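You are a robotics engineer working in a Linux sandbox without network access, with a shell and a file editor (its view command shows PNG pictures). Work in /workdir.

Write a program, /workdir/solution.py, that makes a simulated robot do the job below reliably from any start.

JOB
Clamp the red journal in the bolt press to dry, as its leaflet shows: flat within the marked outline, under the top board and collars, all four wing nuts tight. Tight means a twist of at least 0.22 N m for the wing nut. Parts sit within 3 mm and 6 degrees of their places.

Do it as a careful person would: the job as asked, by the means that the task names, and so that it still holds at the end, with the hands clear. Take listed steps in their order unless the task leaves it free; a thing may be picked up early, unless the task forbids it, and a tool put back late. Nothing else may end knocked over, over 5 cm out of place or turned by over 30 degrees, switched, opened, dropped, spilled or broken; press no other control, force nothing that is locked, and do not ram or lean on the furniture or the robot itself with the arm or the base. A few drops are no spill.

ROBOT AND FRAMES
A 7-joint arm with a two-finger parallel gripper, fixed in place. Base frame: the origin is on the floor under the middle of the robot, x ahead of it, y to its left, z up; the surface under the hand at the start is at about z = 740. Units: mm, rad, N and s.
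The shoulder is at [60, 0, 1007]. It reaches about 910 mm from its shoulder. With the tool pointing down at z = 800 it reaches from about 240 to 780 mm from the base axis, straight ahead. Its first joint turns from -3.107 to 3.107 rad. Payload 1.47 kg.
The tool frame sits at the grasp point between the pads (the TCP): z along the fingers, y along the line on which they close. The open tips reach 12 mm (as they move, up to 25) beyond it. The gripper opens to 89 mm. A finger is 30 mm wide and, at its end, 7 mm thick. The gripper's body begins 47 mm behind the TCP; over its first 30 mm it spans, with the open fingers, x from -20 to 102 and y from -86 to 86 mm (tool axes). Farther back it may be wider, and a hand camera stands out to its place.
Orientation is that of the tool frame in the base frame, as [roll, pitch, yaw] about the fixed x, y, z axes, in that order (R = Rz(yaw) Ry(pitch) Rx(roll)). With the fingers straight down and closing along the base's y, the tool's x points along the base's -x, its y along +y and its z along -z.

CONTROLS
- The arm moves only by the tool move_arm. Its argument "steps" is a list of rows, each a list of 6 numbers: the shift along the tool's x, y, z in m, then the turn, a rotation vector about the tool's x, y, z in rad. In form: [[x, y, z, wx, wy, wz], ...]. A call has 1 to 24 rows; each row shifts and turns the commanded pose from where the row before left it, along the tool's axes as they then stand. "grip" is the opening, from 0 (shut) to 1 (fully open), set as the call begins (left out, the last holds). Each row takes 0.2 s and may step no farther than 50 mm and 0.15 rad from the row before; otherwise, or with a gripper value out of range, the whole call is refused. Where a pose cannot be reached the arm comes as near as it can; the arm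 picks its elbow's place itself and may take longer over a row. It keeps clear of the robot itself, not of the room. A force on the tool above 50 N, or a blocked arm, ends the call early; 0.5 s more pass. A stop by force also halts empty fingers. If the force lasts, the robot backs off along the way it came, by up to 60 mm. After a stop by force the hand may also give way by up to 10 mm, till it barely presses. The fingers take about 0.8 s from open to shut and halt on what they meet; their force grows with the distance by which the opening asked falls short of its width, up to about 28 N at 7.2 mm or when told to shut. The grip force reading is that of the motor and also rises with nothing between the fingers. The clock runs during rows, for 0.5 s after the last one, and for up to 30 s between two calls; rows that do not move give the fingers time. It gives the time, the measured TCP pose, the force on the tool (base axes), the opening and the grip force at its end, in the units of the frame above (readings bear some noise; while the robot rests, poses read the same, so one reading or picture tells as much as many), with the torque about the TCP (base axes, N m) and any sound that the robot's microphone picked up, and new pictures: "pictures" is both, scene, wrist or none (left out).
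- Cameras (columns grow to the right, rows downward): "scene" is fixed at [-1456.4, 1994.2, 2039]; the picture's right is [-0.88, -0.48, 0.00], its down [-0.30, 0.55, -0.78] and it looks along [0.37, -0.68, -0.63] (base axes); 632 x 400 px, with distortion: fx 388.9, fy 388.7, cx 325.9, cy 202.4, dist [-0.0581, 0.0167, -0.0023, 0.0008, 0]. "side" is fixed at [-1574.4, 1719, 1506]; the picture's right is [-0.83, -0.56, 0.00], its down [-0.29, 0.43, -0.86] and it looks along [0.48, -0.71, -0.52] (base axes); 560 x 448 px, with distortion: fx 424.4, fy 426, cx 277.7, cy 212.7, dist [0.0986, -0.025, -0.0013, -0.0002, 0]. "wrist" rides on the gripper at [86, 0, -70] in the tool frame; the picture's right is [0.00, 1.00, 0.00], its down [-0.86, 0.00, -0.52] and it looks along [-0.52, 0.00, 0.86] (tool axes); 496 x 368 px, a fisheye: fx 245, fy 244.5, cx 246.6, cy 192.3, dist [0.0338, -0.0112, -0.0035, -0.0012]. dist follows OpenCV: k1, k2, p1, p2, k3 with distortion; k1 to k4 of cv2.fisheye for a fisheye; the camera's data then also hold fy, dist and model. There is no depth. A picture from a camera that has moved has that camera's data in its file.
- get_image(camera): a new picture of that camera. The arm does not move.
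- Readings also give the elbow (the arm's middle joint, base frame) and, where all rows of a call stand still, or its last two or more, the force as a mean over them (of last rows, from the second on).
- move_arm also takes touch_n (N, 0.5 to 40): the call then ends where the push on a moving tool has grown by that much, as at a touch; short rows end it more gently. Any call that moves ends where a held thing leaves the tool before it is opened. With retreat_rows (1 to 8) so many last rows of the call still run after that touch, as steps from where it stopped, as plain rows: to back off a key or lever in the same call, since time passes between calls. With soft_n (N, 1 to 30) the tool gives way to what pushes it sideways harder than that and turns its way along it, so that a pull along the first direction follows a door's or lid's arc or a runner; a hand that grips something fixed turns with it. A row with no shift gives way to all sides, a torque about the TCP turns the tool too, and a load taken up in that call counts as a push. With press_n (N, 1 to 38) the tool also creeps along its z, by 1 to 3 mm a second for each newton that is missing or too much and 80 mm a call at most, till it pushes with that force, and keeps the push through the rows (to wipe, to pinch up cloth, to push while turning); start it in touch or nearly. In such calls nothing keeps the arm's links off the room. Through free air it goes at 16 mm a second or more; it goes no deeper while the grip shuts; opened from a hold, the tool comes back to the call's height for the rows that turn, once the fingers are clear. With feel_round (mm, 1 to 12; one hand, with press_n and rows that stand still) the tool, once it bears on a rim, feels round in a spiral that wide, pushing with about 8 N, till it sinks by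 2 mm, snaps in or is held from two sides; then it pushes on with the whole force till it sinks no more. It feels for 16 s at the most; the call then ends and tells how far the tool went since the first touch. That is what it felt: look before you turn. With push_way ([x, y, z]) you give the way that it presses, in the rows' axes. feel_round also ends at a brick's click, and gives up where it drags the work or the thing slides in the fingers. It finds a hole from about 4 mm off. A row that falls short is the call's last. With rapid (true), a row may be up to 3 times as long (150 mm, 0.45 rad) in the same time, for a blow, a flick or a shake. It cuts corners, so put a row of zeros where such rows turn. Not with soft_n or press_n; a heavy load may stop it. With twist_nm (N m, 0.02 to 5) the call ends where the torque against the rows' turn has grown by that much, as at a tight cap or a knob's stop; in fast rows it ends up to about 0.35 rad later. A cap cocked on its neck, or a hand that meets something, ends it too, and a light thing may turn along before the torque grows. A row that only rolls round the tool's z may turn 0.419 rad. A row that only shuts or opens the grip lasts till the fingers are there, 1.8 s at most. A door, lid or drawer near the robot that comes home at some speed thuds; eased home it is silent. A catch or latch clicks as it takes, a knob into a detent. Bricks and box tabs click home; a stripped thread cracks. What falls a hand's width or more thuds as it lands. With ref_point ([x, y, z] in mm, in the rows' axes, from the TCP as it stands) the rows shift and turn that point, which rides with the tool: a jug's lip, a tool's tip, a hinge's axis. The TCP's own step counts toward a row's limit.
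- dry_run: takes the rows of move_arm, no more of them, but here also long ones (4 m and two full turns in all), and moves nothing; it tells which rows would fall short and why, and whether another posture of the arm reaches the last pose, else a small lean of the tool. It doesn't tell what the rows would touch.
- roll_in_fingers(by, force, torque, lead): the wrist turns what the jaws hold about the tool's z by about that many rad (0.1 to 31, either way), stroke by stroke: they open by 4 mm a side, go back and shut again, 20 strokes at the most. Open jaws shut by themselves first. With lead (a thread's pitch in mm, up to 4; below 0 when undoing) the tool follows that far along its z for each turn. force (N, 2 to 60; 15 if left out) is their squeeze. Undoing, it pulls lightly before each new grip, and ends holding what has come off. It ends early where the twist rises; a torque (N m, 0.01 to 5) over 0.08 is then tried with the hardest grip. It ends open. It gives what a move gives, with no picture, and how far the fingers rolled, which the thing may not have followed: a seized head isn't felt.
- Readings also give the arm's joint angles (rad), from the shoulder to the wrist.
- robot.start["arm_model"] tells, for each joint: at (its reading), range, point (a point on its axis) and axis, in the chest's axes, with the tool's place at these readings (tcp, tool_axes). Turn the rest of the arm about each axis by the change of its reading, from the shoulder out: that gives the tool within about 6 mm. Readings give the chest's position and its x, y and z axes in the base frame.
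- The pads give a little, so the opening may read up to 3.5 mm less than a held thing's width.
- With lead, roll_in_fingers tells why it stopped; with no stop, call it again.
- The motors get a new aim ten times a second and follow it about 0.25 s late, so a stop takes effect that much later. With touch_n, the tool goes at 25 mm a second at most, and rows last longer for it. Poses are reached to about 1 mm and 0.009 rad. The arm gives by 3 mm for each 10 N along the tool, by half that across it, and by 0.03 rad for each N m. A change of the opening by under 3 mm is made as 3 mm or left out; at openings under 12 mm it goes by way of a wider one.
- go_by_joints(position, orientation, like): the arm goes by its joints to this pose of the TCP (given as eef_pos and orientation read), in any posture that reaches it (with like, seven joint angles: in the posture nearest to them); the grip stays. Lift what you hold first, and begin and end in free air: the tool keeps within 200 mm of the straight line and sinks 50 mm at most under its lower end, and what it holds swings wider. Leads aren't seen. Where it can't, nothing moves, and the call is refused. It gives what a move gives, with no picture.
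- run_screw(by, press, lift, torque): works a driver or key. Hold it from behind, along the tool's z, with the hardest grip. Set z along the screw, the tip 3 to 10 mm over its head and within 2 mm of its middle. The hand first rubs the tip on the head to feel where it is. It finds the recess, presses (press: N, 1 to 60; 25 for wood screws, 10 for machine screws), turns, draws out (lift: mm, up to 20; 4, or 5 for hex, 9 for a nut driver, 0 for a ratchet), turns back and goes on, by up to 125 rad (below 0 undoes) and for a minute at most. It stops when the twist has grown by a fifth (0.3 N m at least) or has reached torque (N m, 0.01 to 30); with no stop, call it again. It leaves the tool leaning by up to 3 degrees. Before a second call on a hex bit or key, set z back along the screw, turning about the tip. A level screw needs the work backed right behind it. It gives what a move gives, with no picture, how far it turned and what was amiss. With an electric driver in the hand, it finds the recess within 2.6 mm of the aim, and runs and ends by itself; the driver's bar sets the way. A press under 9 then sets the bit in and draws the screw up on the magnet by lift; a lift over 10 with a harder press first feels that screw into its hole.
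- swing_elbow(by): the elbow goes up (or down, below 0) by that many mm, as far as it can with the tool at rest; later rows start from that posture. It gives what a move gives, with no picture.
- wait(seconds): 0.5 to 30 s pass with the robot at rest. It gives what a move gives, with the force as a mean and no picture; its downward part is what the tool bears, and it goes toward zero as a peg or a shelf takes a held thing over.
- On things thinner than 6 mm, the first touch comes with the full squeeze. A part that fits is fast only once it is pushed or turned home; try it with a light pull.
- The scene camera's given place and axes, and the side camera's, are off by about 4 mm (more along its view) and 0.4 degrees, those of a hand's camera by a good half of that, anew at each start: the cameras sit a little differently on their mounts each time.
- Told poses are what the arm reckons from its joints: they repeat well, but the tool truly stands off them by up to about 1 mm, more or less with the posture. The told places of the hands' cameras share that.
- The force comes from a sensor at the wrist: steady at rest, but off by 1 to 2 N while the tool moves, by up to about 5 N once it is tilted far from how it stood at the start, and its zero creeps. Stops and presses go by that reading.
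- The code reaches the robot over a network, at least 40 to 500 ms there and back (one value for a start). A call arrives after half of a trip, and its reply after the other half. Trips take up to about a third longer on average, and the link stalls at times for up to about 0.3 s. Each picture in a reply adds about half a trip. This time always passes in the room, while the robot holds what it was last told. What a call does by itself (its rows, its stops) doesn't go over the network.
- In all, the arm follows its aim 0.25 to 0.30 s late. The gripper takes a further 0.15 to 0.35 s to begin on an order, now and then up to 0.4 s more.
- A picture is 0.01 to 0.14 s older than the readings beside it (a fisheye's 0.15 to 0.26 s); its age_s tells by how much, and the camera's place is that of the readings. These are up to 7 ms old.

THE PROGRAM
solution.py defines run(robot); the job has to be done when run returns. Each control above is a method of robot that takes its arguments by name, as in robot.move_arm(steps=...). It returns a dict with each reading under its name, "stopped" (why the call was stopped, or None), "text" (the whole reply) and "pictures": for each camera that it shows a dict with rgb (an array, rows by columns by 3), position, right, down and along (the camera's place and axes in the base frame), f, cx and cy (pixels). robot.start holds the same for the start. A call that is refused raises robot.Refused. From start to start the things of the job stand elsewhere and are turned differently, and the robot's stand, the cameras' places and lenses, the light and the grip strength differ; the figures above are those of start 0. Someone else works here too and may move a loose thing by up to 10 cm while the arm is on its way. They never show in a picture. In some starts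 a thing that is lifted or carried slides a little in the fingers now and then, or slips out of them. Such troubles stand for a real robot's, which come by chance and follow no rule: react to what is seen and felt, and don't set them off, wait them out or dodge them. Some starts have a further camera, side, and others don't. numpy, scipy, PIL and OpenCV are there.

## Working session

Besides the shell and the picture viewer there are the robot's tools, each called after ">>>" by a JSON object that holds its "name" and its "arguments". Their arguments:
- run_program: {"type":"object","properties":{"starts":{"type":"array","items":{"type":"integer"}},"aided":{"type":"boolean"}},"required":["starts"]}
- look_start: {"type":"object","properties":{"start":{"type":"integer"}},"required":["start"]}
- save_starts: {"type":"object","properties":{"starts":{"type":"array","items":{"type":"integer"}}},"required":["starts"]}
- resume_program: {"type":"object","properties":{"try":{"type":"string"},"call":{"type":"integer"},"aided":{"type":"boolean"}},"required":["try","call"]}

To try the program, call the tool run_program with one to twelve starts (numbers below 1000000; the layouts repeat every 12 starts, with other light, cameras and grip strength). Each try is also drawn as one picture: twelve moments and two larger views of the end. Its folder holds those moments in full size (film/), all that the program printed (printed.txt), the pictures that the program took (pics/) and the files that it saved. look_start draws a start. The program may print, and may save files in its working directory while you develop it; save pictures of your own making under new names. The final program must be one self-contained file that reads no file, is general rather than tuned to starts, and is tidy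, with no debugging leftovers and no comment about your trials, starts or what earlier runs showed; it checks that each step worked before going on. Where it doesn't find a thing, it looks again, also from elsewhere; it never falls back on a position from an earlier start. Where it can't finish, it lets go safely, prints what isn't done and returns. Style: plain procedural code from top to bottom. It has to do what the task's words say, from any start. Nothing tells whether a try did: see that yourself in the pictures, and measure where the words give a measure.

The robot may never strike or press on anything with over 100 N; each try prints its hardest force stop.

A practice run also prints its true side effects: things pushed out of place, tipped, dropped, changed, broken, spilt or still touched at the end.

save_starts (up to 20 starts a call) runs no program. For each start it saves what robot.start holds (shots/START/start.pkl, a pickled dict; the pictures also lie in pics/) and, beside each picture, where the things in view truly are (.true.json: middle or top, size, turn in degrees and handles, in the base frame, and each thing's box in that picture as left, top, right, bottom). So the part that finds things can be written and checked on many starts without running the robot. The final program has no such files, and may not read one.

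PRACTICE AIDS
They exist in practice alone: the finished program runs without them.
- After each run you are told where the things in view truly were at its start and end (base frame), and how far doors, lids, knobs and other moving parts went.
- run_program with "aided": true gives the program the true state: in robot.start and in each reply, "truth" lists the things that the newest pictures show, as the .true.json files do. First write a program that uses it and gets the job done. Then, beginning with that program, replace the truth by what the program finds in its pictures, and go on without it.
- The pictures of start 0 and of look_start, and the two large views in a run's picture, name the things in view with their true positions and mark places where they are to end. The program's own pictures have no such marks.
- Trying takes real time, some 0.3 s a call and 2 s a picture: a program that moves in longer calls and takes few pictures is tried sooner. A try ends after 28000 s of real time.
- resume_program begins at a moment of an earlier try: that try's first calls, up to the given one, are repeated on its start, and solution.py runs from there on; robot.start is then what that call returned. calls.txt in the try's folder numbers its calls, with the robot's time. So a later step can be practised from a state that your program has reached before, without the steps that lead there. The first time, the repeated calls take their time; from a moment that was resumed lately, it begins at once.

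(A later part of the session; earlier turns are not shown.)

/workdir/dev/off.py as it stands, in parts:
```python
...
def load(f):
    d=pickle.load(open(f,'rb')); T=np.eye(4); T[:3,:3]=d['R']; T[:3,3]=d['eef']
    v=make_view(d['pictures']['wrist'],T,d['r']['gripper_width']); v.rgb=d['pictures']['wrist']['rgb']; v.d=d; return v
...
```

```bash
cd /workdir; cat > dev/lg.sh <<'E'
#!/bin/bash
# lg.sh run from to  (call numbers)
awk -v a=$2 -v b=$3 '/^  #/{n=substr($1,2)+0} n>=a&&n<=b' /workdir/runs/$1/log.txt | grep -v -E '^fit_part|^truth $|look_from|<travel' | sed -E 's/stopped in row ([0-9]+): the force on the tool changed.*/TOUCH\1/; s/<(take_part|pick_up) / /; s/ cpu[0-9.]+//' | cut -c1-${4:-190}
E
chmod +x dev/lg.sh; grep -n -E 'persist|SETBACK|slip_over' runs/012_start1/log.txt | cut -c1-100; awk '/persist \(put_collar_on, 3/{f=1} f' runs/012_start1/log.txt | grep -m1 '^  #' | cut -c1-20
```

```text
34:persist (take_stock) -> None cpu8.9
63:persist (measure_bench) -> None cpu1.3
89:persist (lay_journal) -> None cpu1.2
157:persist (square_journal) -> None cpu2.5
181:  #125 187.5 settle_at<slip_over_bolts<put_board_on n2  [597.1, -26.1, 891.9] y91.2 F[0.6, -0.1,
182:  #126 192.9 feel_to<slip_over_bolts<put_board_on n24 (touch_n=4) [597.3, -26.2, 843.6] y91.1 F[
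183:  #127 194.1 feel_to<slip_over_bolts<put_board_on n2 (touch_n=4) [597.7, -26.3, 843.1] y91.1 F[0
184:  #128 195.6 feel_to<slip_over_bolts<put_board_on n2 (touch_n=4) [597.2, -26.3, 843.1] y91.1 F[0
185:slip_over_bolts  -> True cpu0.0
188:persist (put_board_on) -> None cpu0.9
216:persist (take_stock) -> None cpu5.4
221:persist (measure_press) -> ns cpu0.3
242:  #165 251.9 settle_at<slip_over_bolts<put_collar_on n3  [649.7, -120.6, 873.0] y17.1 F[0.7, 0.3
243:  #166 253.8 feel_to<slip_over_bolts<put_collar_on n18 (touch_n=4) [650.0, -120.4, 865.1] y17.1 
244:  #167 257.5 feel_to<slip_over_bolts<put_collar_on n14 (touch_n=4) [650.2, -120.4, 840.9] y17.1 
245:  #168 258.8 feel_to<slip_over_bolts<put_collar_on n2 (touch_n=4) [650.1, -120.4, 840.9] y17.1 F
246:slip_over_bolts  -> True cpu0.0
249:persist (put_collar_on, 0) -> None cpu0.8
271:  #186 283.6 settle_at<slip_over_bolts<put_collar_on n3  [548.3, 65.1, 872.6] y64.8 F[0.7, 0.0, 
272:  #187 285.5 feel_to<slip_over_bolts<put_collar_on n18 (touch_n=4) [549.1, 65.0, 866.0] y64.8 F[
273:  #188 286.7 feel_to<slip_over_bolts<put_collar_on n15 (touch_n=4) [548.7, 64.9, 866.0] y64.8 F[
274:  #189 292.6 slip_over_bolts<put_collar_on n3 (press_n=8, feel_round=4) [547.8, 67.6, 840.4] y64
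275:slip_over_bolts  -> True cpu0.0
278:persist (put_collar_on, 1) -> None cpu0.8
303:  #210 318.8 settle_at<slip_over_bolts<put_collar_on n3  [553.5, -122.1, 872.1] y43.0 F[0.8, 0.4
304:  #211 320.6 feel_to<slip_over_bolts<put_collar_on n18 (touch_n=4) [553.6, -122.0, 865.6] y42.9 
305:  #212 321.9 feel_to<slip_over_bolts<put_collar_on n15 (touch_n=4) [553.8, -122.1, 865.6] y42.9 
306:  #213 328.2 slip_over_bolts<put_collar_on n3 (press_n=8, feel_round=4) [552.6, -121.4, 840.5] y
307:slip_over_bolts  -> True cpu0.0
310:persist (put_collar_on, 2) -> None cpu0.9
356:  #251 389.3 settle_at<slip_over_bolts<put_collar_on n3  [646.1, 66.7, 872.6] y7.0 F[0.5, 0.8, 0
357:  #252 391.2 feel_to<slip_over_bolts<put_collar_on n18 (touch_n=4) [645.8, 67.0, 865.1] y7.0 F[0
358:  #253 392.3 feel_to<slip_over_bolts<put_collar_on n14 (touch_n=4) [645.8, 67.0, 865.1] y7.0 F[0
359:  #254 396.0 slip_over_bolts<put_collar_on n3 (press_n=8, feel_round=4) [645.2, 67.0, 840.5] y7.
360:slip_over_bolts  -> True cpu0.0
363:persist (put_collar_on, 3) -> None cpu7.6
491:  #349 550.5 settle_at<slip_over_bolts<start_nut n3  [648.5, -120.9, 885.3] y78.5 F[0.7, 0.4, 0.
492:  #350 552.4 feel_to<slip_over_bolts<start_nut n9 (touch_n=4) [649.0, -121.1, 878.2] y78.5 F[0.9
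493:  #351 553.6 feel_to<slip_over_bolts<start_nut n5 (touch_n=4) [649.0, -121.1, 878.2] y78.5 F[0.8
494:  #352 557.9 slip_over_bolts<start_nut n3 (press_n=8, feel_round=4) [646.5, -121.5, 871.8] y78.0
495:slip_over_bolts  -> True cpu0.0
499:persist (start_nut, 0) -> None cpu8.7
591:persist (run_nut_down, 0) -> None cpu0.2
722:  #528 859.5 settle_at<slip_over_bolts<start_nut n3  [548.7, 65.8, 884.7] y97.9 F[1.0, 0.4, 0.3]
723:  #529 860.5 settle_at<slip_over_bolts<start_nut n2  [548.7, 65.6, 884.7] y97.4 F[0.8, 0.2, 0.5]
724:  #530 862.4 feel_to<slip_over_bolts<start_nut n9 (touch_n=4) [549.0, 65.8, 877.0] y97.4 F[0.9, 
725:  #531 863.5 feel_to<slip_over_bolts<start_nut n5 (touch_n=4) [549.1, 65.9, 877.0] y97.4 F[0.8, 
726:  #532 870.2 slip_over_bolts<start_nut n3 (press_n=8, feel_round=4) [547.2, 63.2, 870.8] y97.4 F
727:slip_over_bolts  -> True cpu0.0
731:persist (start_nut, 1) -> None cpu9.6
807:persist (run_nut_down, 1) -> None cpu0.2
871:  #641 1069.5 settle_at<slip_over_bolts<start_nut n3  [553.1, -121.0, 885.7] y76.4 F[1.2, 0.4, 0
872:  #642 1070.5 settle_at<slip_over_bolts<start_nut n2  [553.1, -122.1, 885.6] y75.9 F[0.8, 0.6, 0
873:  #643 1071.4 settle_at<slip_over_bolts<start_nut n2  [553.2, -120.8, 886.7] y75.9 F[1.4, 0.4, 0
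874:  #644 1073.4 feel_to<slip_over_bolts<start_nut n9 (touch_n=4) [553.1, -120.9, 879.0] y75.9 F[1.
875:  #645 1074.6 feel_to<slip_over_bolts<start_nut n5 (touch_n=4) [553.3, -120.9, 878.9] y75.9 F[1.
876:  #646 1079.4 slip_over_bolts<start_nut n3 (press_n=8, feel_round=4) [549.4, -121.6, 872.9] y75.
877:slip_over_bolts  -> True cpu0.0
881:persist (start_nut, 2) -> None cpu4.9
970:persist (run_nut_down, 2) -> None cpu0.2
1206:persist SETBACK too many setbacks
1212:    persist(start_nut, bolt)
1217:  File "solution.py", line 1241, in persist
  #257 399.8 open_to
```

```bash
cd /workdir; dev/lg.sh 012_start1 257 362 170
```

```text
  #257 399.8 open_to<pick_up n1 (grip=0.64) [645.9, 67.2, 885.2] y7.0 F[0.3, 0.7, 1.1] Tz-0.01 w56.8/0  
  #261 408.5 look<look n1  [501.9, 79.0, 820.1] y174.0 F[0.8, 0.7, 0.5] Tz-0.02 w56.8/0  
truth collar [548.0, 66.0, 820.0] 102 t0 | nut [495.0, 79.0, 748.0] 95 t90
plan_part  -> (<499.3 78.1 765.5 y174.6 z-1.00>, [ 0.17  0.16  0.01  2.32 -0.    0.67 -2.87], (30, 46), 57, fetch)
  #262 410.0 settle_at<pick_up n2  [499.4, 77.7, 795.7] y174.5 F[0.5, 0.9, 0.5] Tz-0.01 w56.8/0  
  #263 412.1 feel_to<pick_up n8 (touch_n=4) [500.0, 78.9, 765.3] y175.0 F[0.8, 0.8, 0.4] Tz0.0 w56.8/0  
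  #264 413.1 settle_at<pick_up n2  [499.8, 77.7, 766.0] y174.5 F[0.6, 0.8, 0.7] Tz-0.01 w56.8/0  
  #265 414.1 settle_at<pick_up n2  [498.7, 77.6, 765.0] y174.5 F[0.8, 0.9, 0.3] Tz-0.02 w56.8/0  
  #266 415.1 settle_at<pick_up n2  [499.1, 78.5, 765.3] y174.5 F[0.5, 0.7, 0.7] Tz-0.02 w56.8/0  
  #267 417.0 shut<pick_up n1 (grip=0.00) [499.1, 78.5, 765.4] y174.5 F[0.6, 0.7, 0.7] Tz-0.02 w40.3/28  
  #268 418.4 move_to<pick_up n4  [499.4, 79.1, 810.8] y174.5 F[0.4, 0.9, 0.1] Tz-0.02 w40.3/28  
  #272 426.5 move_to<set_down<put_aside n2  [467.1, 248.0, 778.8] y31.7 F[0.8, 0.6, 0.7] Tz-0.02 w40.3/28  
  #273 429.5 feel_to<set_down<put_aside n14 (touch_n=3) [468.3, 248.2, 765.4] y31.8 F[0.9, 0.6, 1.0] Tz-0.01 w40.3/28  TOUCH12
  #274 430.6 feel_to<set_down<put_aside n5 (touch_n=3) [468.3, 248.2, 765.4] y31.8 F[1.0, 0.6, 1.1] Tz-0.01 w40.3/28  TOUCH3
  #275 432.0 open_to<let_go<set_down n1 (grip=0.64) [468.3, 248.2, 765.4] y31.8 F[1.0, 0.6, 0.7] Tz0.0 w57.1/0  
  #276 433.2 move_to<let_go<set_down n3  [467.7, 248.1, 810.6] y31.8 F[0.9, 1.0, 0.6] Tz-0.02 w57.1/0  
plan_part  -> (<464.4 244.7 765.5 y-136.7 z-1.00>, [ 0.56  0.23 -0.01  2.22  0.    0.7   2.93], (30, 46), 57, stand up)
  #277 434.0 open_to<pick_up n1 (grip=0.64) [467.9, 248.2, 810.3] y31.8 F[1.1, 0.9, 0.9] Tz-0.02 w57.1/0  
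  #281 441.7 look<look n1  [463.8, 244.9, 820.1] y-136.7 F[0.8, 0.6, 0.6] Tz-0.01 w57.1/0  
truth nut [405.0, 156.0, 748.0] 140 t90 | nut [474.0, 250.0, 748.0] -48 t90
plan_part  -> (<464.5 242.6 765.5 y-145.5 z-1.00>, [ 0.37  0.69  0.27  1.52  2.93 -0.96  0.1 ], (30, 46), 57, stand up)
  #282 442.8 open_to<pick_up n1 (grip=0.64) [463.8, 244.9, 820.1] y-136.7 F[1.0, 0.8, 0.4] Tz0.0 w57.1/0  
  #286 450.8 look<look n1  [463.9, 242.4, 820.4] y-145.8 F[0.5, 0.5, 0.1] Tz-0.01 w57.1/0  
truth nut [405.0, 156.0, 748.0] 140 t90 | nut [474.0, 250.0, 748.0] -48 t90
plan_part  -> (<464.3 242.8 765.5 y-144.9 z-1.00>, [ 0.37  0.69  0.27  1.52  2.93 -0.96  0.09], (30, 46), 57, stand up)
  #287 452.1 settle_at<pick_up n2  [464.4, 242.8, 795.4] y-144.8 F[0.6, 0.6, 0.3] Tz0.0 w57.1/0  
  #288 454.2 feel_to<pick_up n8 (touch_n=4) [463.9, 242.8, 765.4] y-144.8 F[1.0, 0.8, 0.5] Tz-0.02 w57.1/0  
  #289 455.2 settle_at<pick_up n2  [464.8, 242.9, 765.6] y-145.3 F[1.0, 0.8, 0.4] Tz0.0 w57.1/0  
  #290 456.2 settle_at<pick_up n2  [463.9, 243.0, 765.6] y-144.8 F[0.7, 0.7, 0.3] Tz-0.02 w57.1/0  
  #291 457.7 shut<pick_up n1 (grip=0.00) [464.3, 242.7, 765.3] y-144.8 F[0.8, 0.9, 0.8] Tz-0.02 w0.0/14  stopped in row 1: the held thing left the tool; the commanded pos
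  #292 458.5 shut<pick_up n1  [464.3, 242.6, 765.3] y-144.8 F[0.7, 0.8, 0.7] Tz-0.02 w0.0/23  
  #293 459.9 open_to<recover n1 (grip=0.13) [464.3, 242.6, 765.3] y-144.8 F[0.7, 0.8, 0.9] Tz-0.02 w12.0/0  
  #294 460.8 move_to<recover n2  [464.2, 242.5, 805.8] y-144.8 F[0.8, 0.4, 0.3] Tz-0.02 w12.0/0  
  #295 462.0 open_to<survey<take_stock n1 (grip=0.00) [464.3, 242.6, 805.8] y-144.8 F[0.8, 0.5, 0.4] Tz-0.02 w0.0/23  
truth nut [405.0, 156.0, 748.0] 140 t90 | nut [382.0, 71.0, 748.0] -99 t90
truth collar [644.0, 67.0, 820.0] -42 t0
truth press [597.0, -28.0, 790.0] -89 t0 | journal [598.0, -26.0, 786.0] 91 t180 | board [598.0, -28.0, 820.0] -89 t0 | collar [552.0, -122.0, 820.0] 77 t0 | collar [647.
find  -> <600.0 -30.0 797.0 y-90.0 z1.00>
find_parts  -> (nut<398.0 146.5 747.4 y140.9 z0.00>, nut<394.2 67.4 747.4 y-100.6 z0.00>, nut<787.6 101.3 747.4 y156.2 z0.00>, nut<510.8 284.6 739.0 y139.7 z1.00>)
truth press [597.0, -28.0, 790.0] -89 t0 | journal [598.0, -26.0, 786.0] 91 t180 | board [598.0, -28.0, 820.0] -89 t0 | collar [552.0, -122.0, 820.0] 77 t0 | collar [548.
bolts <602.0 -31.0 773.0 y-88.8 z1.00> -> (<598.9 -28.6 773.0 y-88.6 z1.00>, 0.84)
plan_part  -> (<372.6 71.4 765.5 y169.4 z-1.00>, [ 0.22 -0.23  0.01  2.76  0.    0.61 -2.73], (30, 46), 57, stand up)
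  #314 496.4 open_to<pick_up n1 (grip=0.64) [560.5, -30.4, 931.6] y0.0 F[0.5, 0.5, 0.8] Tz-0.03 w57.1/0  
  #317 502.4 look<look n1  [372.0, 71.2, 820.3] y169.6 F[0.4, 0.4, 0.3] Tz-0.02 w57.1/0  
truth nut [405.0, 156.0, 748.0] 140 t90 | nut [382.0, 71.0, 748.0] -99 t90
plan_part  -> (<371.5 71.4 765.5 y171.7 z-1.00>, [ 0.22 -0.23  0.01  2.76  0.    0.61 -2.77], (30, 46), 57, stand up)
  #318 503.6 settle_at<pick_up n2  [371.9, 71.0, 795.7] y171.6 F[0.7, 0.7, 0.4] Tz-0.01 w57.1/0  
  #319 505.8 feel_to<pick_up n8 (touch_n=4) [372.0, 70.8, 765.3] y171.6 F[0.7, 0.8, 0.3] Tz-0.02 w57.1/0  
  #320 506.8 settle_at<pick_up n2  [371.5, 71.8, 765.4] y171.7 F[0.5, 0.7, 0.3] Tz-0.02 w57.1/0  
  #321 508.6 shut<pick_up n1 (grip=0.00) [371.5, 71.8, 765.5] y171.6 F[0.4, 0.7, 0.5] Tz-0.02 w40.9/28  
  #322 510.0 move_to<pick_up n4  [371.0, 71.8, 810.0] y171.6 F[0.7, 0.7, 0.2] Tz-0.02 w40.9/28  
REFUSED go_by_joints it found no way there; nothing moved
  #327 520.8 move_to<set_down<stand_up n1  [546.0, -30.4, 856.3] y1.8 F[3.4, 1.6, 1.4] Tz-0.22 w40.9/27  
  #328 523.9 feel_to<set_down<stand_up n14 (touch_n=3) [546.7, -29.3, 842.1] y1.7 F[3.3, 2.0, 1.9] Tz-0.3 w40.9/27  TOUCH13
  #329 525.2 feel_to<set_down<stand_up n5 (touch_n=3) [546.5, -30.3, 842.0] y1.2 F[3.0, 2.0, 2.6] Tz-0.3 w40.9/28  TOUCH3
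  #330 526.5 open_to<let_go<set_down n1 (grip=0.64) [547.4, -30.1, 842.0] y1.2 F[3.3, 2.0, 2.3] Tz-0.3 w56.8/0  
  #331 527.8 move_to<let_go<set_down n3  [546.7, -29.7, 887.0] y1.1 F[3.0, 1.7, 2.1] Tz-0.26 w56.8/0  
plan_part  -> (<557.1 -30.1 853.3 y91.1 z-1.00>, [-0.06  0.16  0.    2.03 -0.    0.96 -1.65], (2, 7), 22, mount)
  #332 529.0 open_to<pick_up n1 (grip=0.25) [546.9, -29.7, 887.1] y1.2 F[3.1, 1.8, 2.0] Tz-0.26 w21.6/0  
  #336 535.1 look<look n1  [556.8, -31.0, 908.0] y91.1 F[0.2, 0.4, 0.5] Tz-0.02 w21.6/0  
truth press [597.0, -28.0, 790.0] -89 t0 | journal [598.0, -26.0, 786.0] 91 t180 | board [598.0, -28.0, 820.0] -89 t0 | collar [552.0, -122.0, 820.0] 77 t0 | collar [548.
plan_part  -> (<557.2 -30.9 853.3 y91.0 z-1.00>, [-0.06  0.16  0.    2.03 -0.    0.96 -1.65], (2, 7), 22, mount)
  #337 536.3 settle_at<pick_up n2  [557.3, -29.8, 883.2] y91.1 F[0.6, 1.0, 0.6] Tz-0.01 w21.6/0  
  #338 537.3 settle_at<pick_up n2  [557.3, -30.8, 883.2] y91.1 F[0.5, 0.8, 0.6] Tz-0.01 w21.6/0  
  #339 539.5 feel_to<pick_up n8 (touch_n=4) [557.0, -31.5, 853.4] y91.1 F[0.6, 0.6, 0.6] Tz-0.01 w21.6/0  
  #340 540.5 settle_at<pick_up n2  [557.0, -31.2, 853.8] y90.6 F[1.0, 0.4, 0.4] Tz-0.02 w21.6/0  
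  #341 541.5 settle_at<pick_up n2  [556.9, -31.0, 853.9] y91.1 F[0.6, 0.6, 0.5] Tz-0.01 w21.6/0  
  #342 542.5 settle_at<pick_up n2  [557.9, -30.7, 852.9] y91.1 F[0.7, 0.5, 0.7] Tz-0.02 w21.6/0  
  #343 543.7 shut<pick_up n1 (grip=0.00) [557.9, -30.7, 852.8] y91.1 F[0.7, 0.5, 0.7] Tz-0.02 w3.9/26  
  #344 545.1 move_to<pick_up n4  [557.2, -30.8, 897.4] y91.1 F[0.8, 0.3, 0.3] Tz-0.01 w3.9/26  
  #348 549.2 look<look<aim_at_bolt n1  [649.0, -121.0, 917.7] y78.5 F[0.6, 0.4, 0.3] Tz-0.01 w3.9/26  
truth press [597.0, -28.0, 790.0] -89 t0 | journal [598.0, -26.0, 786.0] 91 t180 | board [598.0, -28.0, 820.0] -89 t0 | collar [552.0, -122.0, 820.0] 77 t0 | collar [647.
bolts <598.9 -28.6 773.0 y-88.6 z1.00> -> (<598.5 -28.3 773.0 y-88.6 z1.00>, 0.89)
  #349 550.5 settle_at<slip_over_bolts<start_nut n3  [648.5, -120.9, 885.3] y78.5 F[0.7, 0.4, 0.3] Tz-0.01 w3.9/25  
  #350 552.4 feel_to<slip_over_bolts<start_nut n9 (touch_n=4) [649.0, -121.1, 878.2] y78.5 F[0.9, 0.8, 1.1] Tz-0.01 w3.9/26  TOUCH7
  #351 553.6 feel_to<slip_over_bolts<start_nut n5 (touch_n=4) [649.0, -121.1, 878.2] y78.5 F[0.8, 0.7, 0.9] Tz-0.01 w3.9/26  TOUCH3
  #352 557.9 slip_over_bolts<start_nut n3 (press_n=8, feel_round=4) [646.5, -121.5, 871.8] y78.0 F[1.3, 0.2, 1.1] Tz-0.01 w3.9/26  stopped in row 3: it sank and bears aga
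slip_over_bolts  -> True
  #353 562.9 roll<start_nut n22 (press_n=5) [647.1, -119.7, 871.3] y-101.9 F[-9.6, 2.2, 4.7] Tz-0.01 w3.9/26  
  #354 563.9 feel_to<start_nut n6 (touch_n=4) [647.1, -119.6, 871.3] y-102.0 F[0.2, 0.7, 1.0] Tz-0.01 w3.9/26  TOUCH2
  #355 565.5 open_to<start_nut n1 (grip=0.58) [647.1, -119.7, 871.2] y-102.0 F[0.5, 0.4, 0.6] Tz-0.01 w52.1/0  
persist (start_nut, 0) -> None
  #356 566.3 open_to<turn_nut<run_nut_down n1 (grip=0.58) [647.1, -119.7, 871.2] y-102.0 F[0.6, 0.5, 0.5] Tz-0.01 w52.1/0  
  #357 568.5 roll<turn_nut<run_nut_down n8  [646.9, -119.3, 871.6] y78.5 F[0.8, 0.6, 0.7] Tz-0.02 w52.4/0  
  #358 569.5 settle_at<turn_nut<run_nut_down n2  [648.9, -121.5, 871.5] y77.8 F[0.6, 0.1, 0.6] Tz-0.01 w52.4/0  
  #359 571.1 shut<turn_nut<run_nut_down n1 (grip=0.00) [646.9, -121.5, 870.6] y77.8 F[-4.4, 1.4, 2.1] Tz-0.01 w3.9/26  
  #360 576.1 roll<turn_nut<run_nut_down n16 (twist_nm=0.10) [647.1, -120.0, 870.2] y-101.9 F[-4.3, 2.6, 1.0] Tz0.01 w3.9/26 q[ 0.2   0.59 -0.5   1.59  0.32  1.05  1.38] 
turn_nut  -> (3.13, False)
  #361 578.1 open_to<turn_nut<run_nut_down n1 (grip=0.58) [647.1, -120.0, 870.3] y-101.8 F[0.8, 0.3, 0.4] Tz-0.01 w52.1/0  
  #362 580.3 roll<turn_nut<run_nut_down n8  [649.7, -121.1, 871.3] y78.1 F[0.3, 0.2, 0.2] Tz-0.01 w52.1/0  
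```

```bash
cd /workdir; for r in 012_start1 012_start3; do echo $r; grep -E 'shut<pick_up|^plan_part|^truth.*nut' runs/$r/log.txt | grep -B2 -E 'shut<pick_up' | grep -v '^--' | awk '/stand up|fetch/{p=$0;getline s; print t; print p; print s; next} /^truth/{t=$0}' | sed -E 's/\[ ?-?[0-9]\.[0-9].*\], \(/(/; s/(press|journal|board|collar) \[[^|]*\|?//g; s/cpu.*//; s/F\[.*Tz[^ ]*//' | cut -c1-130; done
```

```text
012_start1
truth  nut [790.0, 111.0, 748.0] 156 t90
plan_part  -> (<783.9 237.6 769.9 y18.2 z-0.96>, (13, 29), 40, fetch) 
plan_part  -> (<786.1 238.4 769.9 y18.2 z-0.96>, (13, 29), 40, fetch) 
truth  nut [495.0, 79.0, 748.0] 95 t90
plan_part  -> (<499.3 78.1 765.5 y174.6 z-1.00>, (30, 46), 57, fetch) 
  #267 417.0 shut<pick_up<take_part n1 (grip=0.00) [499.1, 78.5, 765.4] y174.5  w40.3/28  
truth nut [405.0, 156.0, 748.0] 140 t90 | nut [474.0, 250.0, 748.0] -48 t90
plan_part  -> (<464.3 242.8 765.5 y-144.9 z-1.00>, (30, 46), 57, stand up) 
  #291 457.7 shut<pick_up<take_part n1 (grip=0.00) [464.3, 242.7, 765.3] y-144.8  w0.0/14  stopped in row 1: the held thing left t
truth nut [405.0, 156.0, 748.0] 140 t90 | nut [382.0, 71.0, 748.0] -99 t90
plan_part  -> (<371.5 71.4 765.5 y171.7 z-1.00>, (30, 46), 57, stand up) 
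  #321 508.6 shut<pick_up<take_part n1 (grip=0.00) [371.5, 71.8, 765.5] y171.6  w40.9/28  
truth nut [790.0, 111.0, 748.0] 156 t90
plan_part  -> (<784.4 110.7 769.7 y-23.9 z-0.70>, (11, 27), 38, fetch) 
  #447 735.6 shut<pick_up<take_part n1 (grip=0.00) [784.8, 111.3, 771.6] y-23.9  w12.0/28  
truth nut [593.0, 274.0, 748.0] -154 t90 | nut [512.0, 287.0, 748.0] -42 t122
plan_part  -> (<586.6 281.8 765.5 y124.3 z-1.00>, (30, 46), 57, stand up) 
  #472 771.5 shut<pick_up<take_part n1 (grip=0.00) [589.1, 283.7, 772.6] y124.4  w16.0/28  
truth nut [405.0, 156.0, 748.0] 140 t90
plan_part  -> (<412.4 163.2 765.5 y50.1 z-1.00>, (30, 46), 57, stand up) 
  #503 822.2 shut<pick_up<take_part n1 (grip=0.00) [412.6, 162.6, 766.2] y50.3  w40.9/28  
truth nut [512.0, 287.0, 748.0] -42 t122
plan_part  -> (<520.1 293.9 765.5 y49.7 z-1.00>, (30, 46), 57, stand up) 
  #737 1255.8 shut<pick_up<take_part n1 (grip=0.00) [520.7, 293.8, 765.1] y49.6  w40.9/27  
truth nut [358.0, 554.0, 748.0] 18 t90
plan_part  -> (<352.9 563.0 765.5 y115.6 z-1.00>, (30, 46), 57, stand up) 
  #768 1312.7 shut<pick_up<take_part n1 (grip=0.00) [354.4, 565.8, 771.3] y115.7  w16.0/28  
012_start3
truth   nut [635.0, -50.0, 748.0] -176 t90
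plan_part  -> (<703.0 -111.4 767.6 y-155.9 z-1.00>, (13, 29), 40, fetch) 
  #152 308.0 shut<pick_up<take_part n1 (grip=0.00) [703.5, -111.2, 768.0] y-155.8  w23.2/28  
truth  nut [693.0, 8.0, 748.0] -21 t90 | nut [635.0, -50.0, 748.0] -176 t90
plan_part  -> (<634.1 -41.6 766.4 y94.7 z-1.00>, (30, 46), 57, stand up) 
  #259 511.9 shut<pick_up<take_part n1 (grip=0.00) [634.0, -42.0, 766.0] y94.6  w40.7/28  
truth nut [693.0, 8.0, 748.0] -21 t90
plan_part  -> (<690.1 2.1 766.4 y67.6 z-1.00>, (30, 46), 57, fetch) 
  #384 790.6 shut<pick_up<take_part n1 (grip=0.00) [690.7, 2.4, 766.8] y67.4  w40.7/28  
truth nut [629.0, 101.0, 748.0] -79 t90 | nut [575.0, 168.0, 748.0] -113 t90
plan_part  -> (<619.0 95.6 766.4 y-160.6 z-1.00>, (30, 46), 57, stand up) 
  #407 837.9 shut<pick_up<take_part n1 (grip=0.00) [621.2, 95.9, 774.0] y-160.3  w25.1/28  
truth nut [624.0, 96.0, 748.0] -110 t90 | nut [575.0, 168.0, 748.0] -113 t90
plan_part  -> (<614.0 99.6 766.4 y152.0 z-1.00>, (30, 46), 57, stand up) 
  #440 905.0 shut<pick_up<take_part n1 (grip=0.00) [617.5, 99.5, 776.0] y151.9  w21.7/28  
truth nut [619.0, 103.0, 748.0] -81 t90 | nut [575.0, 168.0, 748.0] -113 t90
plan_part  -> (<608.5 97.6 766.4 y-161.9 z-1.00>, (30, 46), 57, stand up) 
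  #471 973.5 shut<pick_up<take_part n1 (grip=0.00) [610.2, 98.3, 775.3] y-161.9  w22.0/28  
truth nut [618.0, 106.0, 748.0] -110 t90 | nut [575.0, 168.0, 748.0] -113 t90
plan_part  -> (<606.7 106.1 766.4 y168.9 z-1.00>, (30, 46), 57, stand up) 
  #503 1039.0 shut<pick_up<take_part n1 (grip=0.00) [609.9, 107.8, 775.5] y169.0  w22.0/28  
truth nut [611.0, 111.0, 748.0] -135 t122 | nut [575.0, 168.0, 748.0] -113 t90
plan_part  -> (<602.0 116.9 766.4 y137.0 z-1.00>, (30, 46), 57, stand up) 
  #531 1096.7 shut<pick_up<take_part n1 (grip=0.00) [601.8, 117.0, 766.1] y136.9  w40.7/28  
```

```bash
cd /workdir; dev/lg.sh 012_start1 356 436 175 | grep -E 'roll<turn_nut.*twist|settle' | sed -E 's/<turn_nut<run_nut_down//' | tail -32; grep -E 'twist' runs/012_start1/log.txt | grep -i stopped | cut -c1-330
```

```text
  #378 608.7 settle_at n2  [646.8, -120.7, 869.6] y78.6 F[0.4, 0.4, 0.5] Tz-0.01 w52.4/0  
  #380 614.3 roll n16 (twist_nm=0.10) [647.0, -120.2, 869.0] y-101.5 F[-0.1, 2.7, 0.4] Tz0.0 w3.9/26 q[ 0.18  0.58 -0.49  1.6   0.3   1.04  1.38] 
  #383 619.0 settle_at n2  [647.1, -121.0, 868.8] y78.0 F[0.6, 0.5, 0.7] Tz-0.02 w51.5/0  
  #384 620.0 settle_at n2  [646.0, -120.9, 869.1] y78.6 F[0.8, 0.2, 0.5] Tz-0.01 w51.5/0  
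  #385 621.0 settle_at n2  [647.2, -120.7, 869.8] y78.6 F[0.4, 0.6, 0.8] Tz-0.01 w51.5/0  
  #387 627.0 roll n16 (twist_nm=0.10) [646.9, -120.5, 869.1] y-101.8 F[1.2, 0.3, 0.6] Tz0.01 w3.9/26 q[ 0.19  0.58 -0.49  1.6   0.3   1.04  1.39] 
  #390 631.7 settle_at n2  [647.0, -120.6, 869.1] y77.8 F[0.9, 0.5, 0.4] Tz-0.01 w51.5/0  
  #391 632.7 settle_at n2  [647.1, -120.9, 869.1] y78.1 F[0.7, 0.4, 0.5] Tz-0.01 w51.5/0  
  #392 633.9 settle_at n2  [646.3, -120.9, 867.7] y78.1 F[0.5, 0.4, 0.6] Tz-0.01 w51.5/0  
  #394 641.1 roll n16 (twist_nm=0.10) [646.8, -120.0, 867.7] y-101.6 F[0.7, 2.8, 0.5] Tz0.02 w3.9/25 q[ 0.19  0.58 -0.49  1.6   0.31  1.04  1.38] 
  #397 646.0 settle_at n2  [646.3, -120.8, 868.5] y78.3 F[0.5, 0.4, 0.8] Tz-0.01 w52.1/0  
  #398 647.0 settle_at n2  [647.0, -120.2, 867.5] y78.3 F[0.4, 0.4, 0.7] Tz-0.02 w51.5/0  
  #399 648.0 settle_at n2  [646.2, -120.5, 868.4] y78.3 F[0.6, 0.6, 1.0] Tz-0.01 w52.1/0  
  #401 655.6 roll n16 (twist_nm=0.10) [646.8, -120.3, 867.1] y-101.6 F[0.6, 0.0, 0.5] Tz0.01 w3.9/26 q[ 0.19  0.58 -0.49  1.6   0.31  1.04  1.38] 
  #404 660.4 settle_at n2  [646.6, -120.1, 867.6] y78.3 F[1.2, 0.4, 0.4] Tz-0.02 w51.5/0  
  #406 666.8 roll n16 (twist_nm=0.10) [646.7, -121.0, 867.0] y-101.9 F[1.5, -2.3, 0.5] Tz0.03 w3.9/27 q[ 0.19  0.58 -0.5   1.6   0.31  1.04  1.38] 
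  #409 671.3 settle_at n2  [646.5, -120.7, 866.2] y77.9 F[0.9, 0.2, 0.5] Tz-0.02 w51.5/0  
  #410 672.3 settle_at n2  [646.7, -120.8, 867.3] y77.9 F[0.6, 0.3, 0.8] Tz0.0 w51.5/0  
  #411 673.3 settle_at n2  [646.5, -120.6, 866.3] y78.4 F[0.6, 0.6, 0.7] Tz-0.01 w51.5/0  
  #413 680.0 roll n16 (twist_nm=0.10) [646.6, -120.5, 865.8] y-101.6 F[0.7, 0.1, 0.9] Tz-0.03 w3.9/26 q[ 0.19  0.58 -0.49  1.61  0.31  1.03  1.38] 
  #416 685.6 settle_at n2  [647.2, -120.5, 865.3] y78.0 F[0.6, 0.0, 0.6] Tz-0.01 w52.1/0  
  #417 686.5 settle_at n2  [646.0, -120.9, 866.2] y78.5 F[0.8, 0.6, 0.5] Tz-0.01 w52.1/0  
  #418 687.5 settle_at n2  [647.1, -120.6, 866.3] y78.4 F[0.5, 0.1, 0.6] Tz-0.01 w52.1/0  
  #420 693.1 roll n16 (twist_nm=0.10) [646.6, -120.7, 865.7] y-101.5 F[0.4, 0.7, 0.6] Tz-0.01 w3.9/26 q[ 0.19  0.58 -0.5   1.61  0.31  1.03  1.38] 
  #423 697.9 settle_at n2  [646.7, -119.5, 865.6] y78.5 F[0.9, 0.6, 0.9] Tz-0.01 w51.5/0  
  #424 698.9 settle_at n2  [646.6, -120.5, 864.8] y78.1 F[0.8, 0.1, 0.8] Tz-0.02 w51.5/0  
  #425 699.9 settle_at n2  [646.5, -120.8, 865.6] y78.6 F[0.7, 0.1, 0.8] Tz-0.02 w51.5/0  
  #427 706.4 roll n16 (twist_nm=0.10) [646.8, -120.5, 864.6] y-101.7 F[-0.8, 3.0, 0.2] Tz0.07 w3.9/26 q[ 0.19  0.59 -0.49  1.61  0.31  1.03  1.38] 
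  #430 711.2 settle_at n2  [646.9, -120.2, 864.4] y78.1 F[0.2, 0.5, 0.8] Tz-0.01 w52.1/0  
  #431 712.2 settle_at n2  [646.9, -120.7, 865.5] y78.0 F[0.7, 0.4, 0.8] Tz-0.02 w52.1/0  
  #432 713.2 settle_at n2  [646.2, -120.9, 864.1] y78.3 F[0.6, 0.3, 0.5] Tz-0.02 w52.1/0  
  #434 717.3 roll n16 (twist_nm=0.10) [646.1, -120.8, 864.1] y29.7 F[0.8, 0.3, 0.7] Tz-0.06 w3.9/26 q[-0.15  0.53 -0.06  1.61  0.04  1.   -0.74] stopped 
  #434 717.3 roll<turn_nut<run_nut_down n16 (twist_nm=0.10) [646.1, -120.8, 864.1] y29.7 F[0.8, 0.3, 0.7] Tz-0.06 w3.9/26 q[-0.15  0.53 -0.06  1.61  0.04  1.   -0.74] stopped in row 6: the torque grew by the amount asked; the commanded pose i
  #600 1008.3 roll<turn_nut<run_nut_down n16 (twist_nm=0.10) [547.0, 65.3, 864.2] y-73.3 F[1.4, -0.5, 0.9] Tz-0.07 w3.9/27 q[ 0.24  0.2  -0.11  2.1   0.03  0.84  1.39] stopped in row 16: the torque grew by the amount asked; the commanded pose 
  #725 1239.4 roll<turn_nut<run_nut_down n16 (twist_nm=0.10) [549.4, -122.1, 865.1] y56.9 F[1.0, 0.4, 0.7] Tz-0.1 w3.9/26 q[-0.24  0.24 -0.    2.05  0.    0.85 -1.24] stopped in row 3: the torque grew by the amount asked; the commanded pose i
```

```bash
cd /workdir; grep -E '^persist|^plan_part|^find_parts|slip_over_bolts  |SETB|heard|^truth.*collar' runs/012_start3/log.txt | sed -E 's/\[ ?-?[0-9]\.[0-9].*\], \(/(/; s/(press|journal|nut) \[[^|]*\|?//g; s/cpu.*//; s/F\[.*Tz[^ ]*//' | cut -c1-170 | uniq | sed -n '8,60p'
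```

```text
slip_over_bolts  -> True 
persist (put_board_on) -> None 
truth collar [377.0, 17.0, 746.0] 144 t0
truth   board [539.0, -161.0, 820.0] -172 t0 | collar [704.0, -109.0, 746.0] -123 t0
truth collar [363.0, -99.0, 746.0] -9 t0
find_parts  -> (nut<725.7 110.2 748.3 y145.7 z0.00>, collar<704.3 -111.9 739.9 y0.0 z1.00>, nut<697.8 15.4 748.3 y-20.8 z0.00>, collar<378.3 15.5 739.9 y0.0 z1.00>, colla
persist (take_stock) -> None 
persist (measure_press) -> ns 
plan_part  -> (<704.3 -111.9 767.6 y-155.9 z-1.00>, (13, 29), 40, fetch) 
truth collar [706.0, -52.0, 746.0] -149 t0 | collar [704.0, -109.0, 746.0] -123 t0 | 
plan_part  -> (<703.0 -111.4 767.6 y-155.9 z-1.00>, (13, 29), 40, fetch) 
plan_part  -> (<560.1 -340.1 767.6 y-34.2 z-1.00>, (22, 27), 40, mount) 
truth collar [559.0, -339.0, 746.0] -2 t0
plan_part  -> (<559.5 -340.9 767.6 y-34.3 z-1.00>, (22, 27), 40, mount) 
truth   board [539.0, -161.0, 820.0] -172 t0 | collar [706.0, -52.0, 746.0] -149 t0 | collar [624.0, -101.0, 885.0] 21 t0 | 
slip_over_bolts  -> True 
persist (put_collar_on, 0) -> None 
plan_part  -> (<363.0 -101.9 767.6 y26.4 z-1.00>, (22, 27), 40, mount) 
truth collar [363.0, -99.0, 746.0] -9 t0
plan_part  -> (<363.7 -99.8 767.6 y26.8 z-1.00>, (22, 27), 40, mount) 
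truth   board [539.0, -161.0, 820.0] -172 t0 | collar [453.0, -224.0, 885.0] -7 t0
slip_over_bolts  -> True 
persist (put_collar_on, 1) -> None 
plan_part  -> (<705.6 -55.0 767.6 y152.6 z-1.00>, (22, 27), 40, mount) 
truth collar [706.0, -52.0, 746.0] -149 t0 | collar [626.0, -102.0, 820.0] 21 t0 |  
plan_part  -> (<704.6 -53.5 767.6 y152.8 z-1.00>, (22, 27), 40, mount) 
truth   board [539.0, -161.0, 820.0] -172 t0 | collar [640.0, -196.0, 885.0] 155 t0 | collar [626.0, -102.0, 820.0] 21 t0
slip_over_bolts  -> True 
persist (put_collar_on, 2) -> None 
plan_part  -> (<378.3 15.5 767.6 y115.3 z-1.00>, (22, 27), 40, mount) 
truth collar [377.0, 17.0, 746.0] 144 t0
plan_part  -> (<376.2 16.6 767.6 y115.5 z-1.00>, (22, 27), 40, mount) 
truth   board [540.0, -161.0, 820.0] -172 t0 | collar [453.0, -222.0, 820.0] -8 t0 | collar [439.0, -130.0, 884.0] 123 t0
slip_over_bolts  -> True 
persist (put_collar_on, 3) -> None 
plan_part  -> (<634.8 -42.0 766.4 y94.3 z-1.00>, (30, 46), 57, stand up) 
truth collar [626.0, -102.0, 820.0] 21 t0 |  
plan_part  -> (<634.1 -41.6 766.4 y94.7 z-1.00>, (30, 46), 57, stand up) 
plan_part  -> (<545.3 -202.5 840.4 y89.4 z-1.00>, (30, 46), 57, fetch) 
truth   board [540.0, -161.0, 820.0] -172 t0 | collar [453.0, -222.0, 820.0] -8 t0 | collar [639.0, -197.0, 820.0] 158 t0 | 
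plan_part  -> (<545.2 -204.8 854.2 y-11.9 z-1.00>, (2, 7), 22, mount) 
truth   board [540.0, -161.0, 820.0] -172 t0 | collar [453.0, -222.0, 820.0] -8 t0 | collar [639.0, -197.0, 820.0] 158 t0 | 
plan_part  -> (<544.9 -204.1 854.2 y-11.9 z-1.00>, (2, 7), 22, mount) 
truth   board [540.0, -161.0, 820.0] -172 t0 | collar [639.0, -197.0, 820.0] 158 t0 | collar [626.0, -102.0, 820.0] 21 t0 | 
slip_over_bolts  -> True 
persist (start_nut, 0) -> None 
persist (run_nut_down, 0) -> None 
plan_part  -> (<691.8 -0.5 766.4 y69.2 z-1.00>, (30, 46), 57, fetch) 
plan_part  -> (<690.1 2.1 766.4 y67.6 z-1.00>, (30, 46), 57, fetch) 
plan_part  -> (<618.0 96.5 766.4 y-170.1 z-1.00>, (30, 46), 57, stand up) 
plan_part  -> (<619.3 95.7 766.4 y-159.7 z-1.00>, (30, 46), 57, stand up) 
plan_part  -> (<619.0 95.6 766.4 y-160.6 z-1.00>, (30, 46), 57, stand up) 
truth collar [440.0, -126.0, 823.0] 128 t1
```

View /workdir/runs/012_start3/film.png

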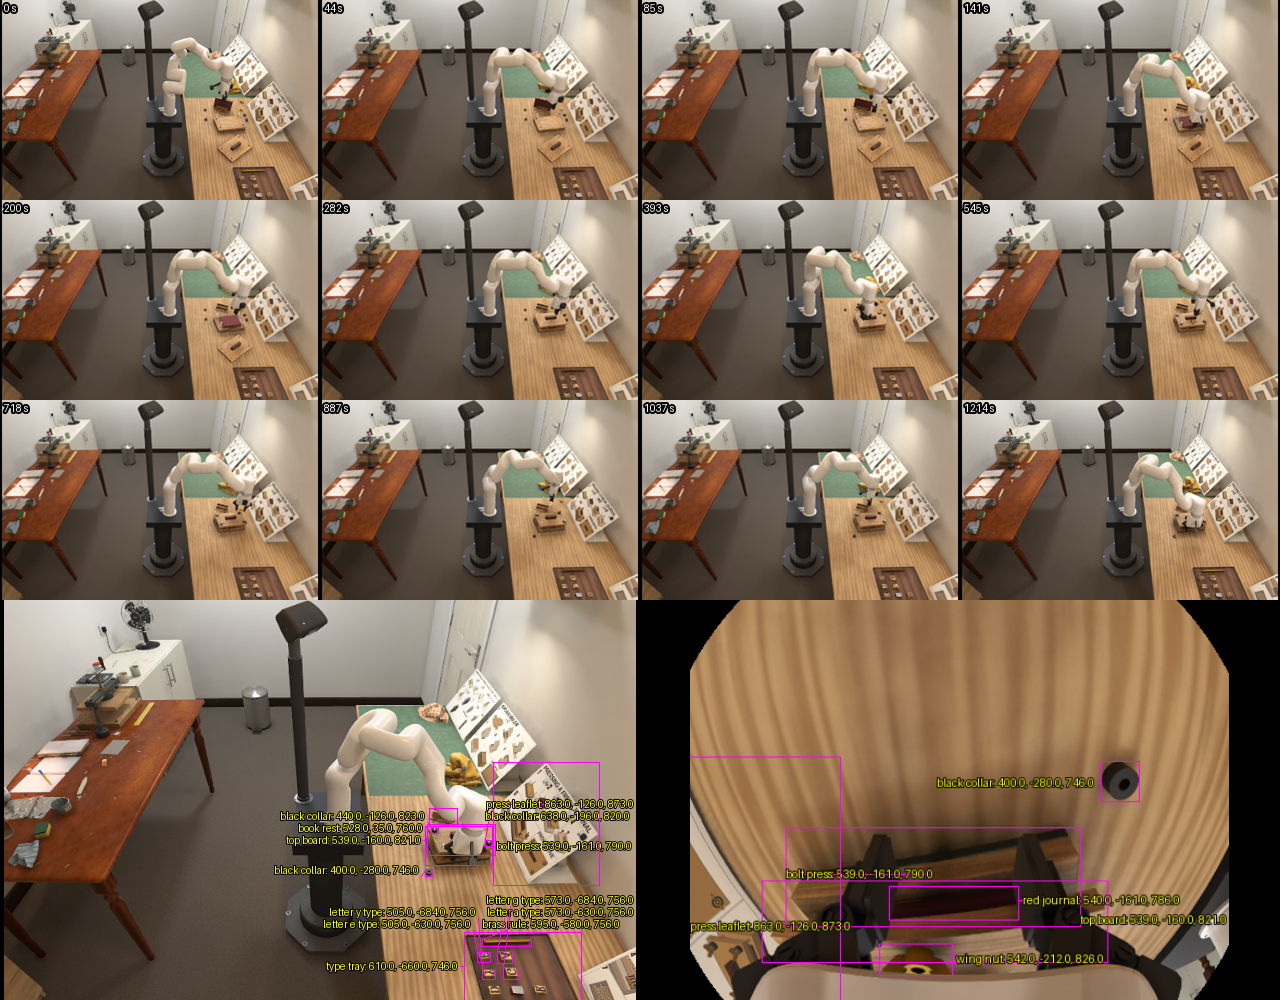

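```bash
cd /workdir; cat > dev/trk.py <<'E'
import pickle,glob,sys
R,name=sys.argv[1],sys.argv[2]
for f in sorted(glob.glob(f'/workdir/runs/{R}/v*.pkl')):
    t=pickle.load(open(f,'rb')).get('truth') or []
    x=[(tuple(int(c) for c in o['centre']),o['tilt']) for o in t if name in o['name'] and 'centre' in o]
    if x: print(f.split('/')[-1][:16],*x)
E
python3 dev/trk.py 012_start3 collar | tail -42 | cut -c1-130; dev/lg.sh 012_start3 545 590 170 | grep -v '^truth' | tail -32
```

```text
v0417_survey.pkl ((400, -280, 746), 0) ((440, -126, 823), 1) ((638, -196, 820), 1) ((626, -101, 820), 1)
v0420_survey.pkl ((400, -280, 746), 0) ((440, -126, 823), 1) ((638, -196, 820), 1) ((626, -101, 820), 1)
v0422_survey.pkl ((400, -280, 746), 0) ((440, -126, 823), 1) ((638, -196, 820), 1) ((626, -101, 820), 1)
v0424_survey.pkl ((400, -280, 746), 0) ((440, -126, 823), 1) ((638, -196, 820), 1) ((626, -101, 820), 1)
v0427_measure_pr ((400, -280, 746), 0) ((440, -126, 823), 1) ((638, -196, 820), 1) ((626, -101, 820), 1)
v0431_pick_up.pk ((400, -280, 746), 0) ((440, -126, 823), 1) ((638, -196, 820), 1) ((626, -101, 820), 1)
v0434_pick_up.pk ((400, -280, 746), 0) ((440, -126, 823), 1) ((638, -196, 820), 1) ((626, -101, 820), 1)
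v0446_survey.pkl ((400, -280, 746), 0) ((440, -126, 823), 1) ((638, -196, 820), 1) ((626, -101, 820), 1)
v0448_survey.pkl ((400, -280, 746), 0) ((440, -126, 823), 1) ((638, -196, 820), 1) ((626, -101, 820), 1)
v0450_survey.pkl ((400, -280, 746), 0) ((440, -126, 823), 1) ((638, -196, 820), 1) ((626, -101, 820), 1)
v0452_survey.pkl ((400, -280, 746), 0) ((440, -126, 823), 1) ((638, -196, 820), 1) ((626, -101, 820), 1)
v0455_survey.pkl ((400, -280, 746), 0) ((440, -126, 823), 1) ((638, -196, 820), 1) ((626, -101, 820), 1)
v0457_survey.pkl ((400, -280, 746), 0) ((440, -126, 823), 1) ((638, -196, 820), 1) ((626, -101, 820), 1)
v0460_measure_pr ((400, -280, 746), 0) ((440, -126, 823), 1) ((638, -196, 820), 1) ((626, -101, 820), 1)
v0465_pick_up.pk ((400, -280, 746), 0) ((440, -126, 823), 1) ((638, -196, 820), 1) ((626, -101, 820), 1)
v0477_survey.pkl ((400, -280, 746), 0) ((440, -126, 823), 1) ((638, -196, 820), 1) ((626, -101, 820), 1)
v0480_survey.pkl ((400, -280, 746), 0) ((440, -126, 823), 1) ((638, -196, 820), 1) ((626, -101, 820), 1)
v0482_survey.pkl ((400, -280, 746), 0) ((440, -126, 823), 1) ((638, -196, 820), 1) ((626, -101, 820), 1)
v0485_survey.pkl ((400, -280, 746), 0) ((440, -126, 823), 1) ((638, -196, 820), 1) ((626, -101, 820), 1)
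v0488_survey.pkl ((400, -280, 746), 0) ((440, -126, 823), 1) ((638, -196, 820), 1) ((626, -101, 820), 1)
v0490_survey.pkl ((400, -280, 746), 0) ((440, -126, 823), 1) ((638, -196, 820), 1) ((626, -101, 820), 1)
v0492_measure_pr ((400, -280, 746), 0) ((440, -126, 823), 1) ((638, -196, 820), 1) ((626, -101, 820), 1)
v0496_pick_up.pk ((400, -280, 746), 0) ((440, -126, 823), 1) ((638, -196, 820), 1) ((626, -101, 820), 1)
v0509_survey.pkl ((400, -280, 746), 0) ((440, -126, 823), 1) ((638, -196, 820), 1) ((626, -101, 820), 1)
v0511_survey.pkl ((400, -280, 746), 0) ((440, -126, 823), 1) ((638, -196, 820), 1) ((626, -101, 820), 1)
v0513_survey.pkl ((400, -280, 746), 0) ((440, -126, 823), 1) ((638, -196, 820), 1) ((626, -101, 820), 1)
v0516_survey.pkl ((400, -280, 746), 0) ((440, -126, 823), 1) ((638, -196, 820), 1) ((626, -101, 820), 1)
v0518_survey.pkl ((400, -280, 746), 0) ((440, -126, 823), 1) ((638, -196, 820), 1) ((626, -101, 820), 1)
v0520_survey.pkl ((400, -280, 746), 0) ((440, -126, 823), 1) ((638, -196, 820), 1) ((626, -101, 820), 1)
v0522_measure_pr ((400, -280, 746), 0) ((440, -126, 823), 1) ((638, -196, 820), 1) ((626, -101, 820), 1)
v0526_pick_up.pk ((400, -280, 746), 0) ((440, -126, 823), 1) ((638, -196, 820), 1) ((626, -101, 820), 1)
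v0545_pick_up.pk ((400, -280, 746), 0) ((440, -126, 823), 1) ((638, -196, 820), 1) ((626, -101, 820), 1)
v0548_pick_up.pk ((400, -280, 746), 0) ((440, -126, 823), 1) ((638, -196, 820), 1) ((626, -101, 820), 1)
v0560_aim_at_bol ((400, -280, 746), 0) ((440, -126, 823), 1) ((638, -196, 820), 1) ((626, -101, 820), 1)
v0572_survey.pkl ((400, -280, 746), 0) ((440, -126, 823), 1) ((638, -196, 820), 1) ((626, -101, 820), 1)
v0574_survey.pkl ((400, -280, 746), 0) ((440, -126, 823), 1) ((638, -196, 820), 1) ((626, -101, 820), 1)
v0576_survey.pkl ((400, -280, 746), 0) ((440, -126, 823), 1) ((638, -196, 820), 1) ((626, -101, 820), 1)
v0579_survey.pkl ((400, -280, 746), 0) ((440, -126, 823), 1) ((638, -196, 820), 1) ((626, -101, 820), 1)
v0582_survey.pkl ((400, -280, 746), 0) ((440, -126, 823), 1) ((638, -196, 820), 1) ((626, -101, 820), 1)
v0584_survey.pkl ((400, -280, 746), 0) ((440, -126, 823), 1) ((638, -196, 820), 1) ((626, -101, 820), 1)
v0586_measure_pr ((400, -280, 746), 0) ((440, -126, 823), 1) ((638, -196, 820), 1) ((626, -101, 820), 1)
v0590_pick_up.pk ((400, -280, 746), 0) ((440, -126, 823), 1) ((638, -196, 820), 1) ((626, -101, 820), 1)
  #556 1142.3 move_to<pick_up n4  [540.7, -213.1, 899.6] y-11.0 F[-0.1, -0.2, -0.6] Tz0.0 w4.2/26  
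  #560 1148.8 look<look<aim_at_bolt n1  [451.6, -222.7, 919.2] y60.7 F[-0.2, -0.3, -0.6] Tz0.0 w4.2/26  
bolts <538.0 -162.3 773.9 y8.0 z1.00> -> (<536.6 -162.6 773.9 y8.0 z1.00>, 0.33)
  #561 1150.4 move_to<recover n1  [452.1, -222.7, 949.6] y60.7 F[-0.3, 0.0, -0.6] Tz0.0 w4.2/25  
  #564 1155.9 move_to<set_down<recover n2  [541.2, -212.9, 868.7] y-10.8 F[-0.3, 0.0, -0.5] Tz0.01 w4.2/26  
  #565 1159.3 feel_to<set_down<recover n14 (touch_n=3) [541.3, -212.7, 854.6] y-11.2 F[-0.1, -0.1, 0.1] Tz0.01 w4.2/26  TOUCH12
  #566 1160.8 feel_to<set_down<recover n5 (touch_n=3) [541.3, -212.7, 854.6] y-11.2 F[-0.5, 0.0, 0.3] Tz0.0 w4.2/26  TOUCH3
  #567 1162.3 open_to<let_go<set_down n1 (grip=0.25) [541.3, -212.7, 854.6] y-11.2 F[-0.4, 0.0, -0.3] Tz0.01 w22.0/0  
  #568 1164.0 move_to<let_go<set_down n3  [541.3, -212.6, 899.4] y-11.2 F[-0.2, 0.0, -0.3] Tz0.0 w22.0/0  
  #569 1165.7 open_to<survey<take_stock n1 (grip=0.00) [541.5, -212.3, 899.2] y-11.2 F[-0.2, 0.1, -0.3] Tz0.01 w0.0/22  
find  -> <542.0 -160.0 797.9 y3.3 z1.00>
find_parts  -> (nut<541.3 -212.8 813.9 y170.4 z1.00>, collar<400.4 -281.8 739.9 y0.0 z1.00>, nut<586.7 160.5 748.3 y-113.4 z0.00>, nut<724.0 111.8 748.3 y144.3 z0.00>, nu
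bolts <541.0 -165.0 773.9 y7.8 z1.00> -> (<537.8 -162.2 773.9 y8.3 z1.00>, 0.56)
plan_part  -> (<513.8 -274.1 766.4 y-95.6 z-1.00>, [-0.53  0.39 -0.01  1.98  0.01  0.78  1.12], (30, 46), 57, fetch)
  #587 1205.6 open_to<pick_up n1 (grip=0.64) [545.3, -199.9, 935.3] y93.4 F[-0.3, 0.0, -0.2] Tz0.0 w57.4/0  
  #590 1213.3 look<look n1  [513.7, -274.2, 821.4] y-95.4 F[-0.4, 0.0, -0.2] Tz0.0 w57.4/0  
persist SETBACK too many setbacks
Traceback (most recent call last):
  File "solution.py", line 1334, in run
    try: _run(_Robot(robot))
         ~~~~^^^^^^^^^^^^^^^
  File "solution.py", line 1267, in run
    persist(start_nut, bolt)
    ~~~~~~~^^^^^^^^^^^^^^^^^
  File "solution.py", line 1307, in w
    try: r = fn(*a, **k)
             ~~^^^^^^^^^
  File "solution.py", line 1241, in persist
    raise Setback('too many setbacks')
<run_path>.Setback: too many setbacks

END 1213.3
```

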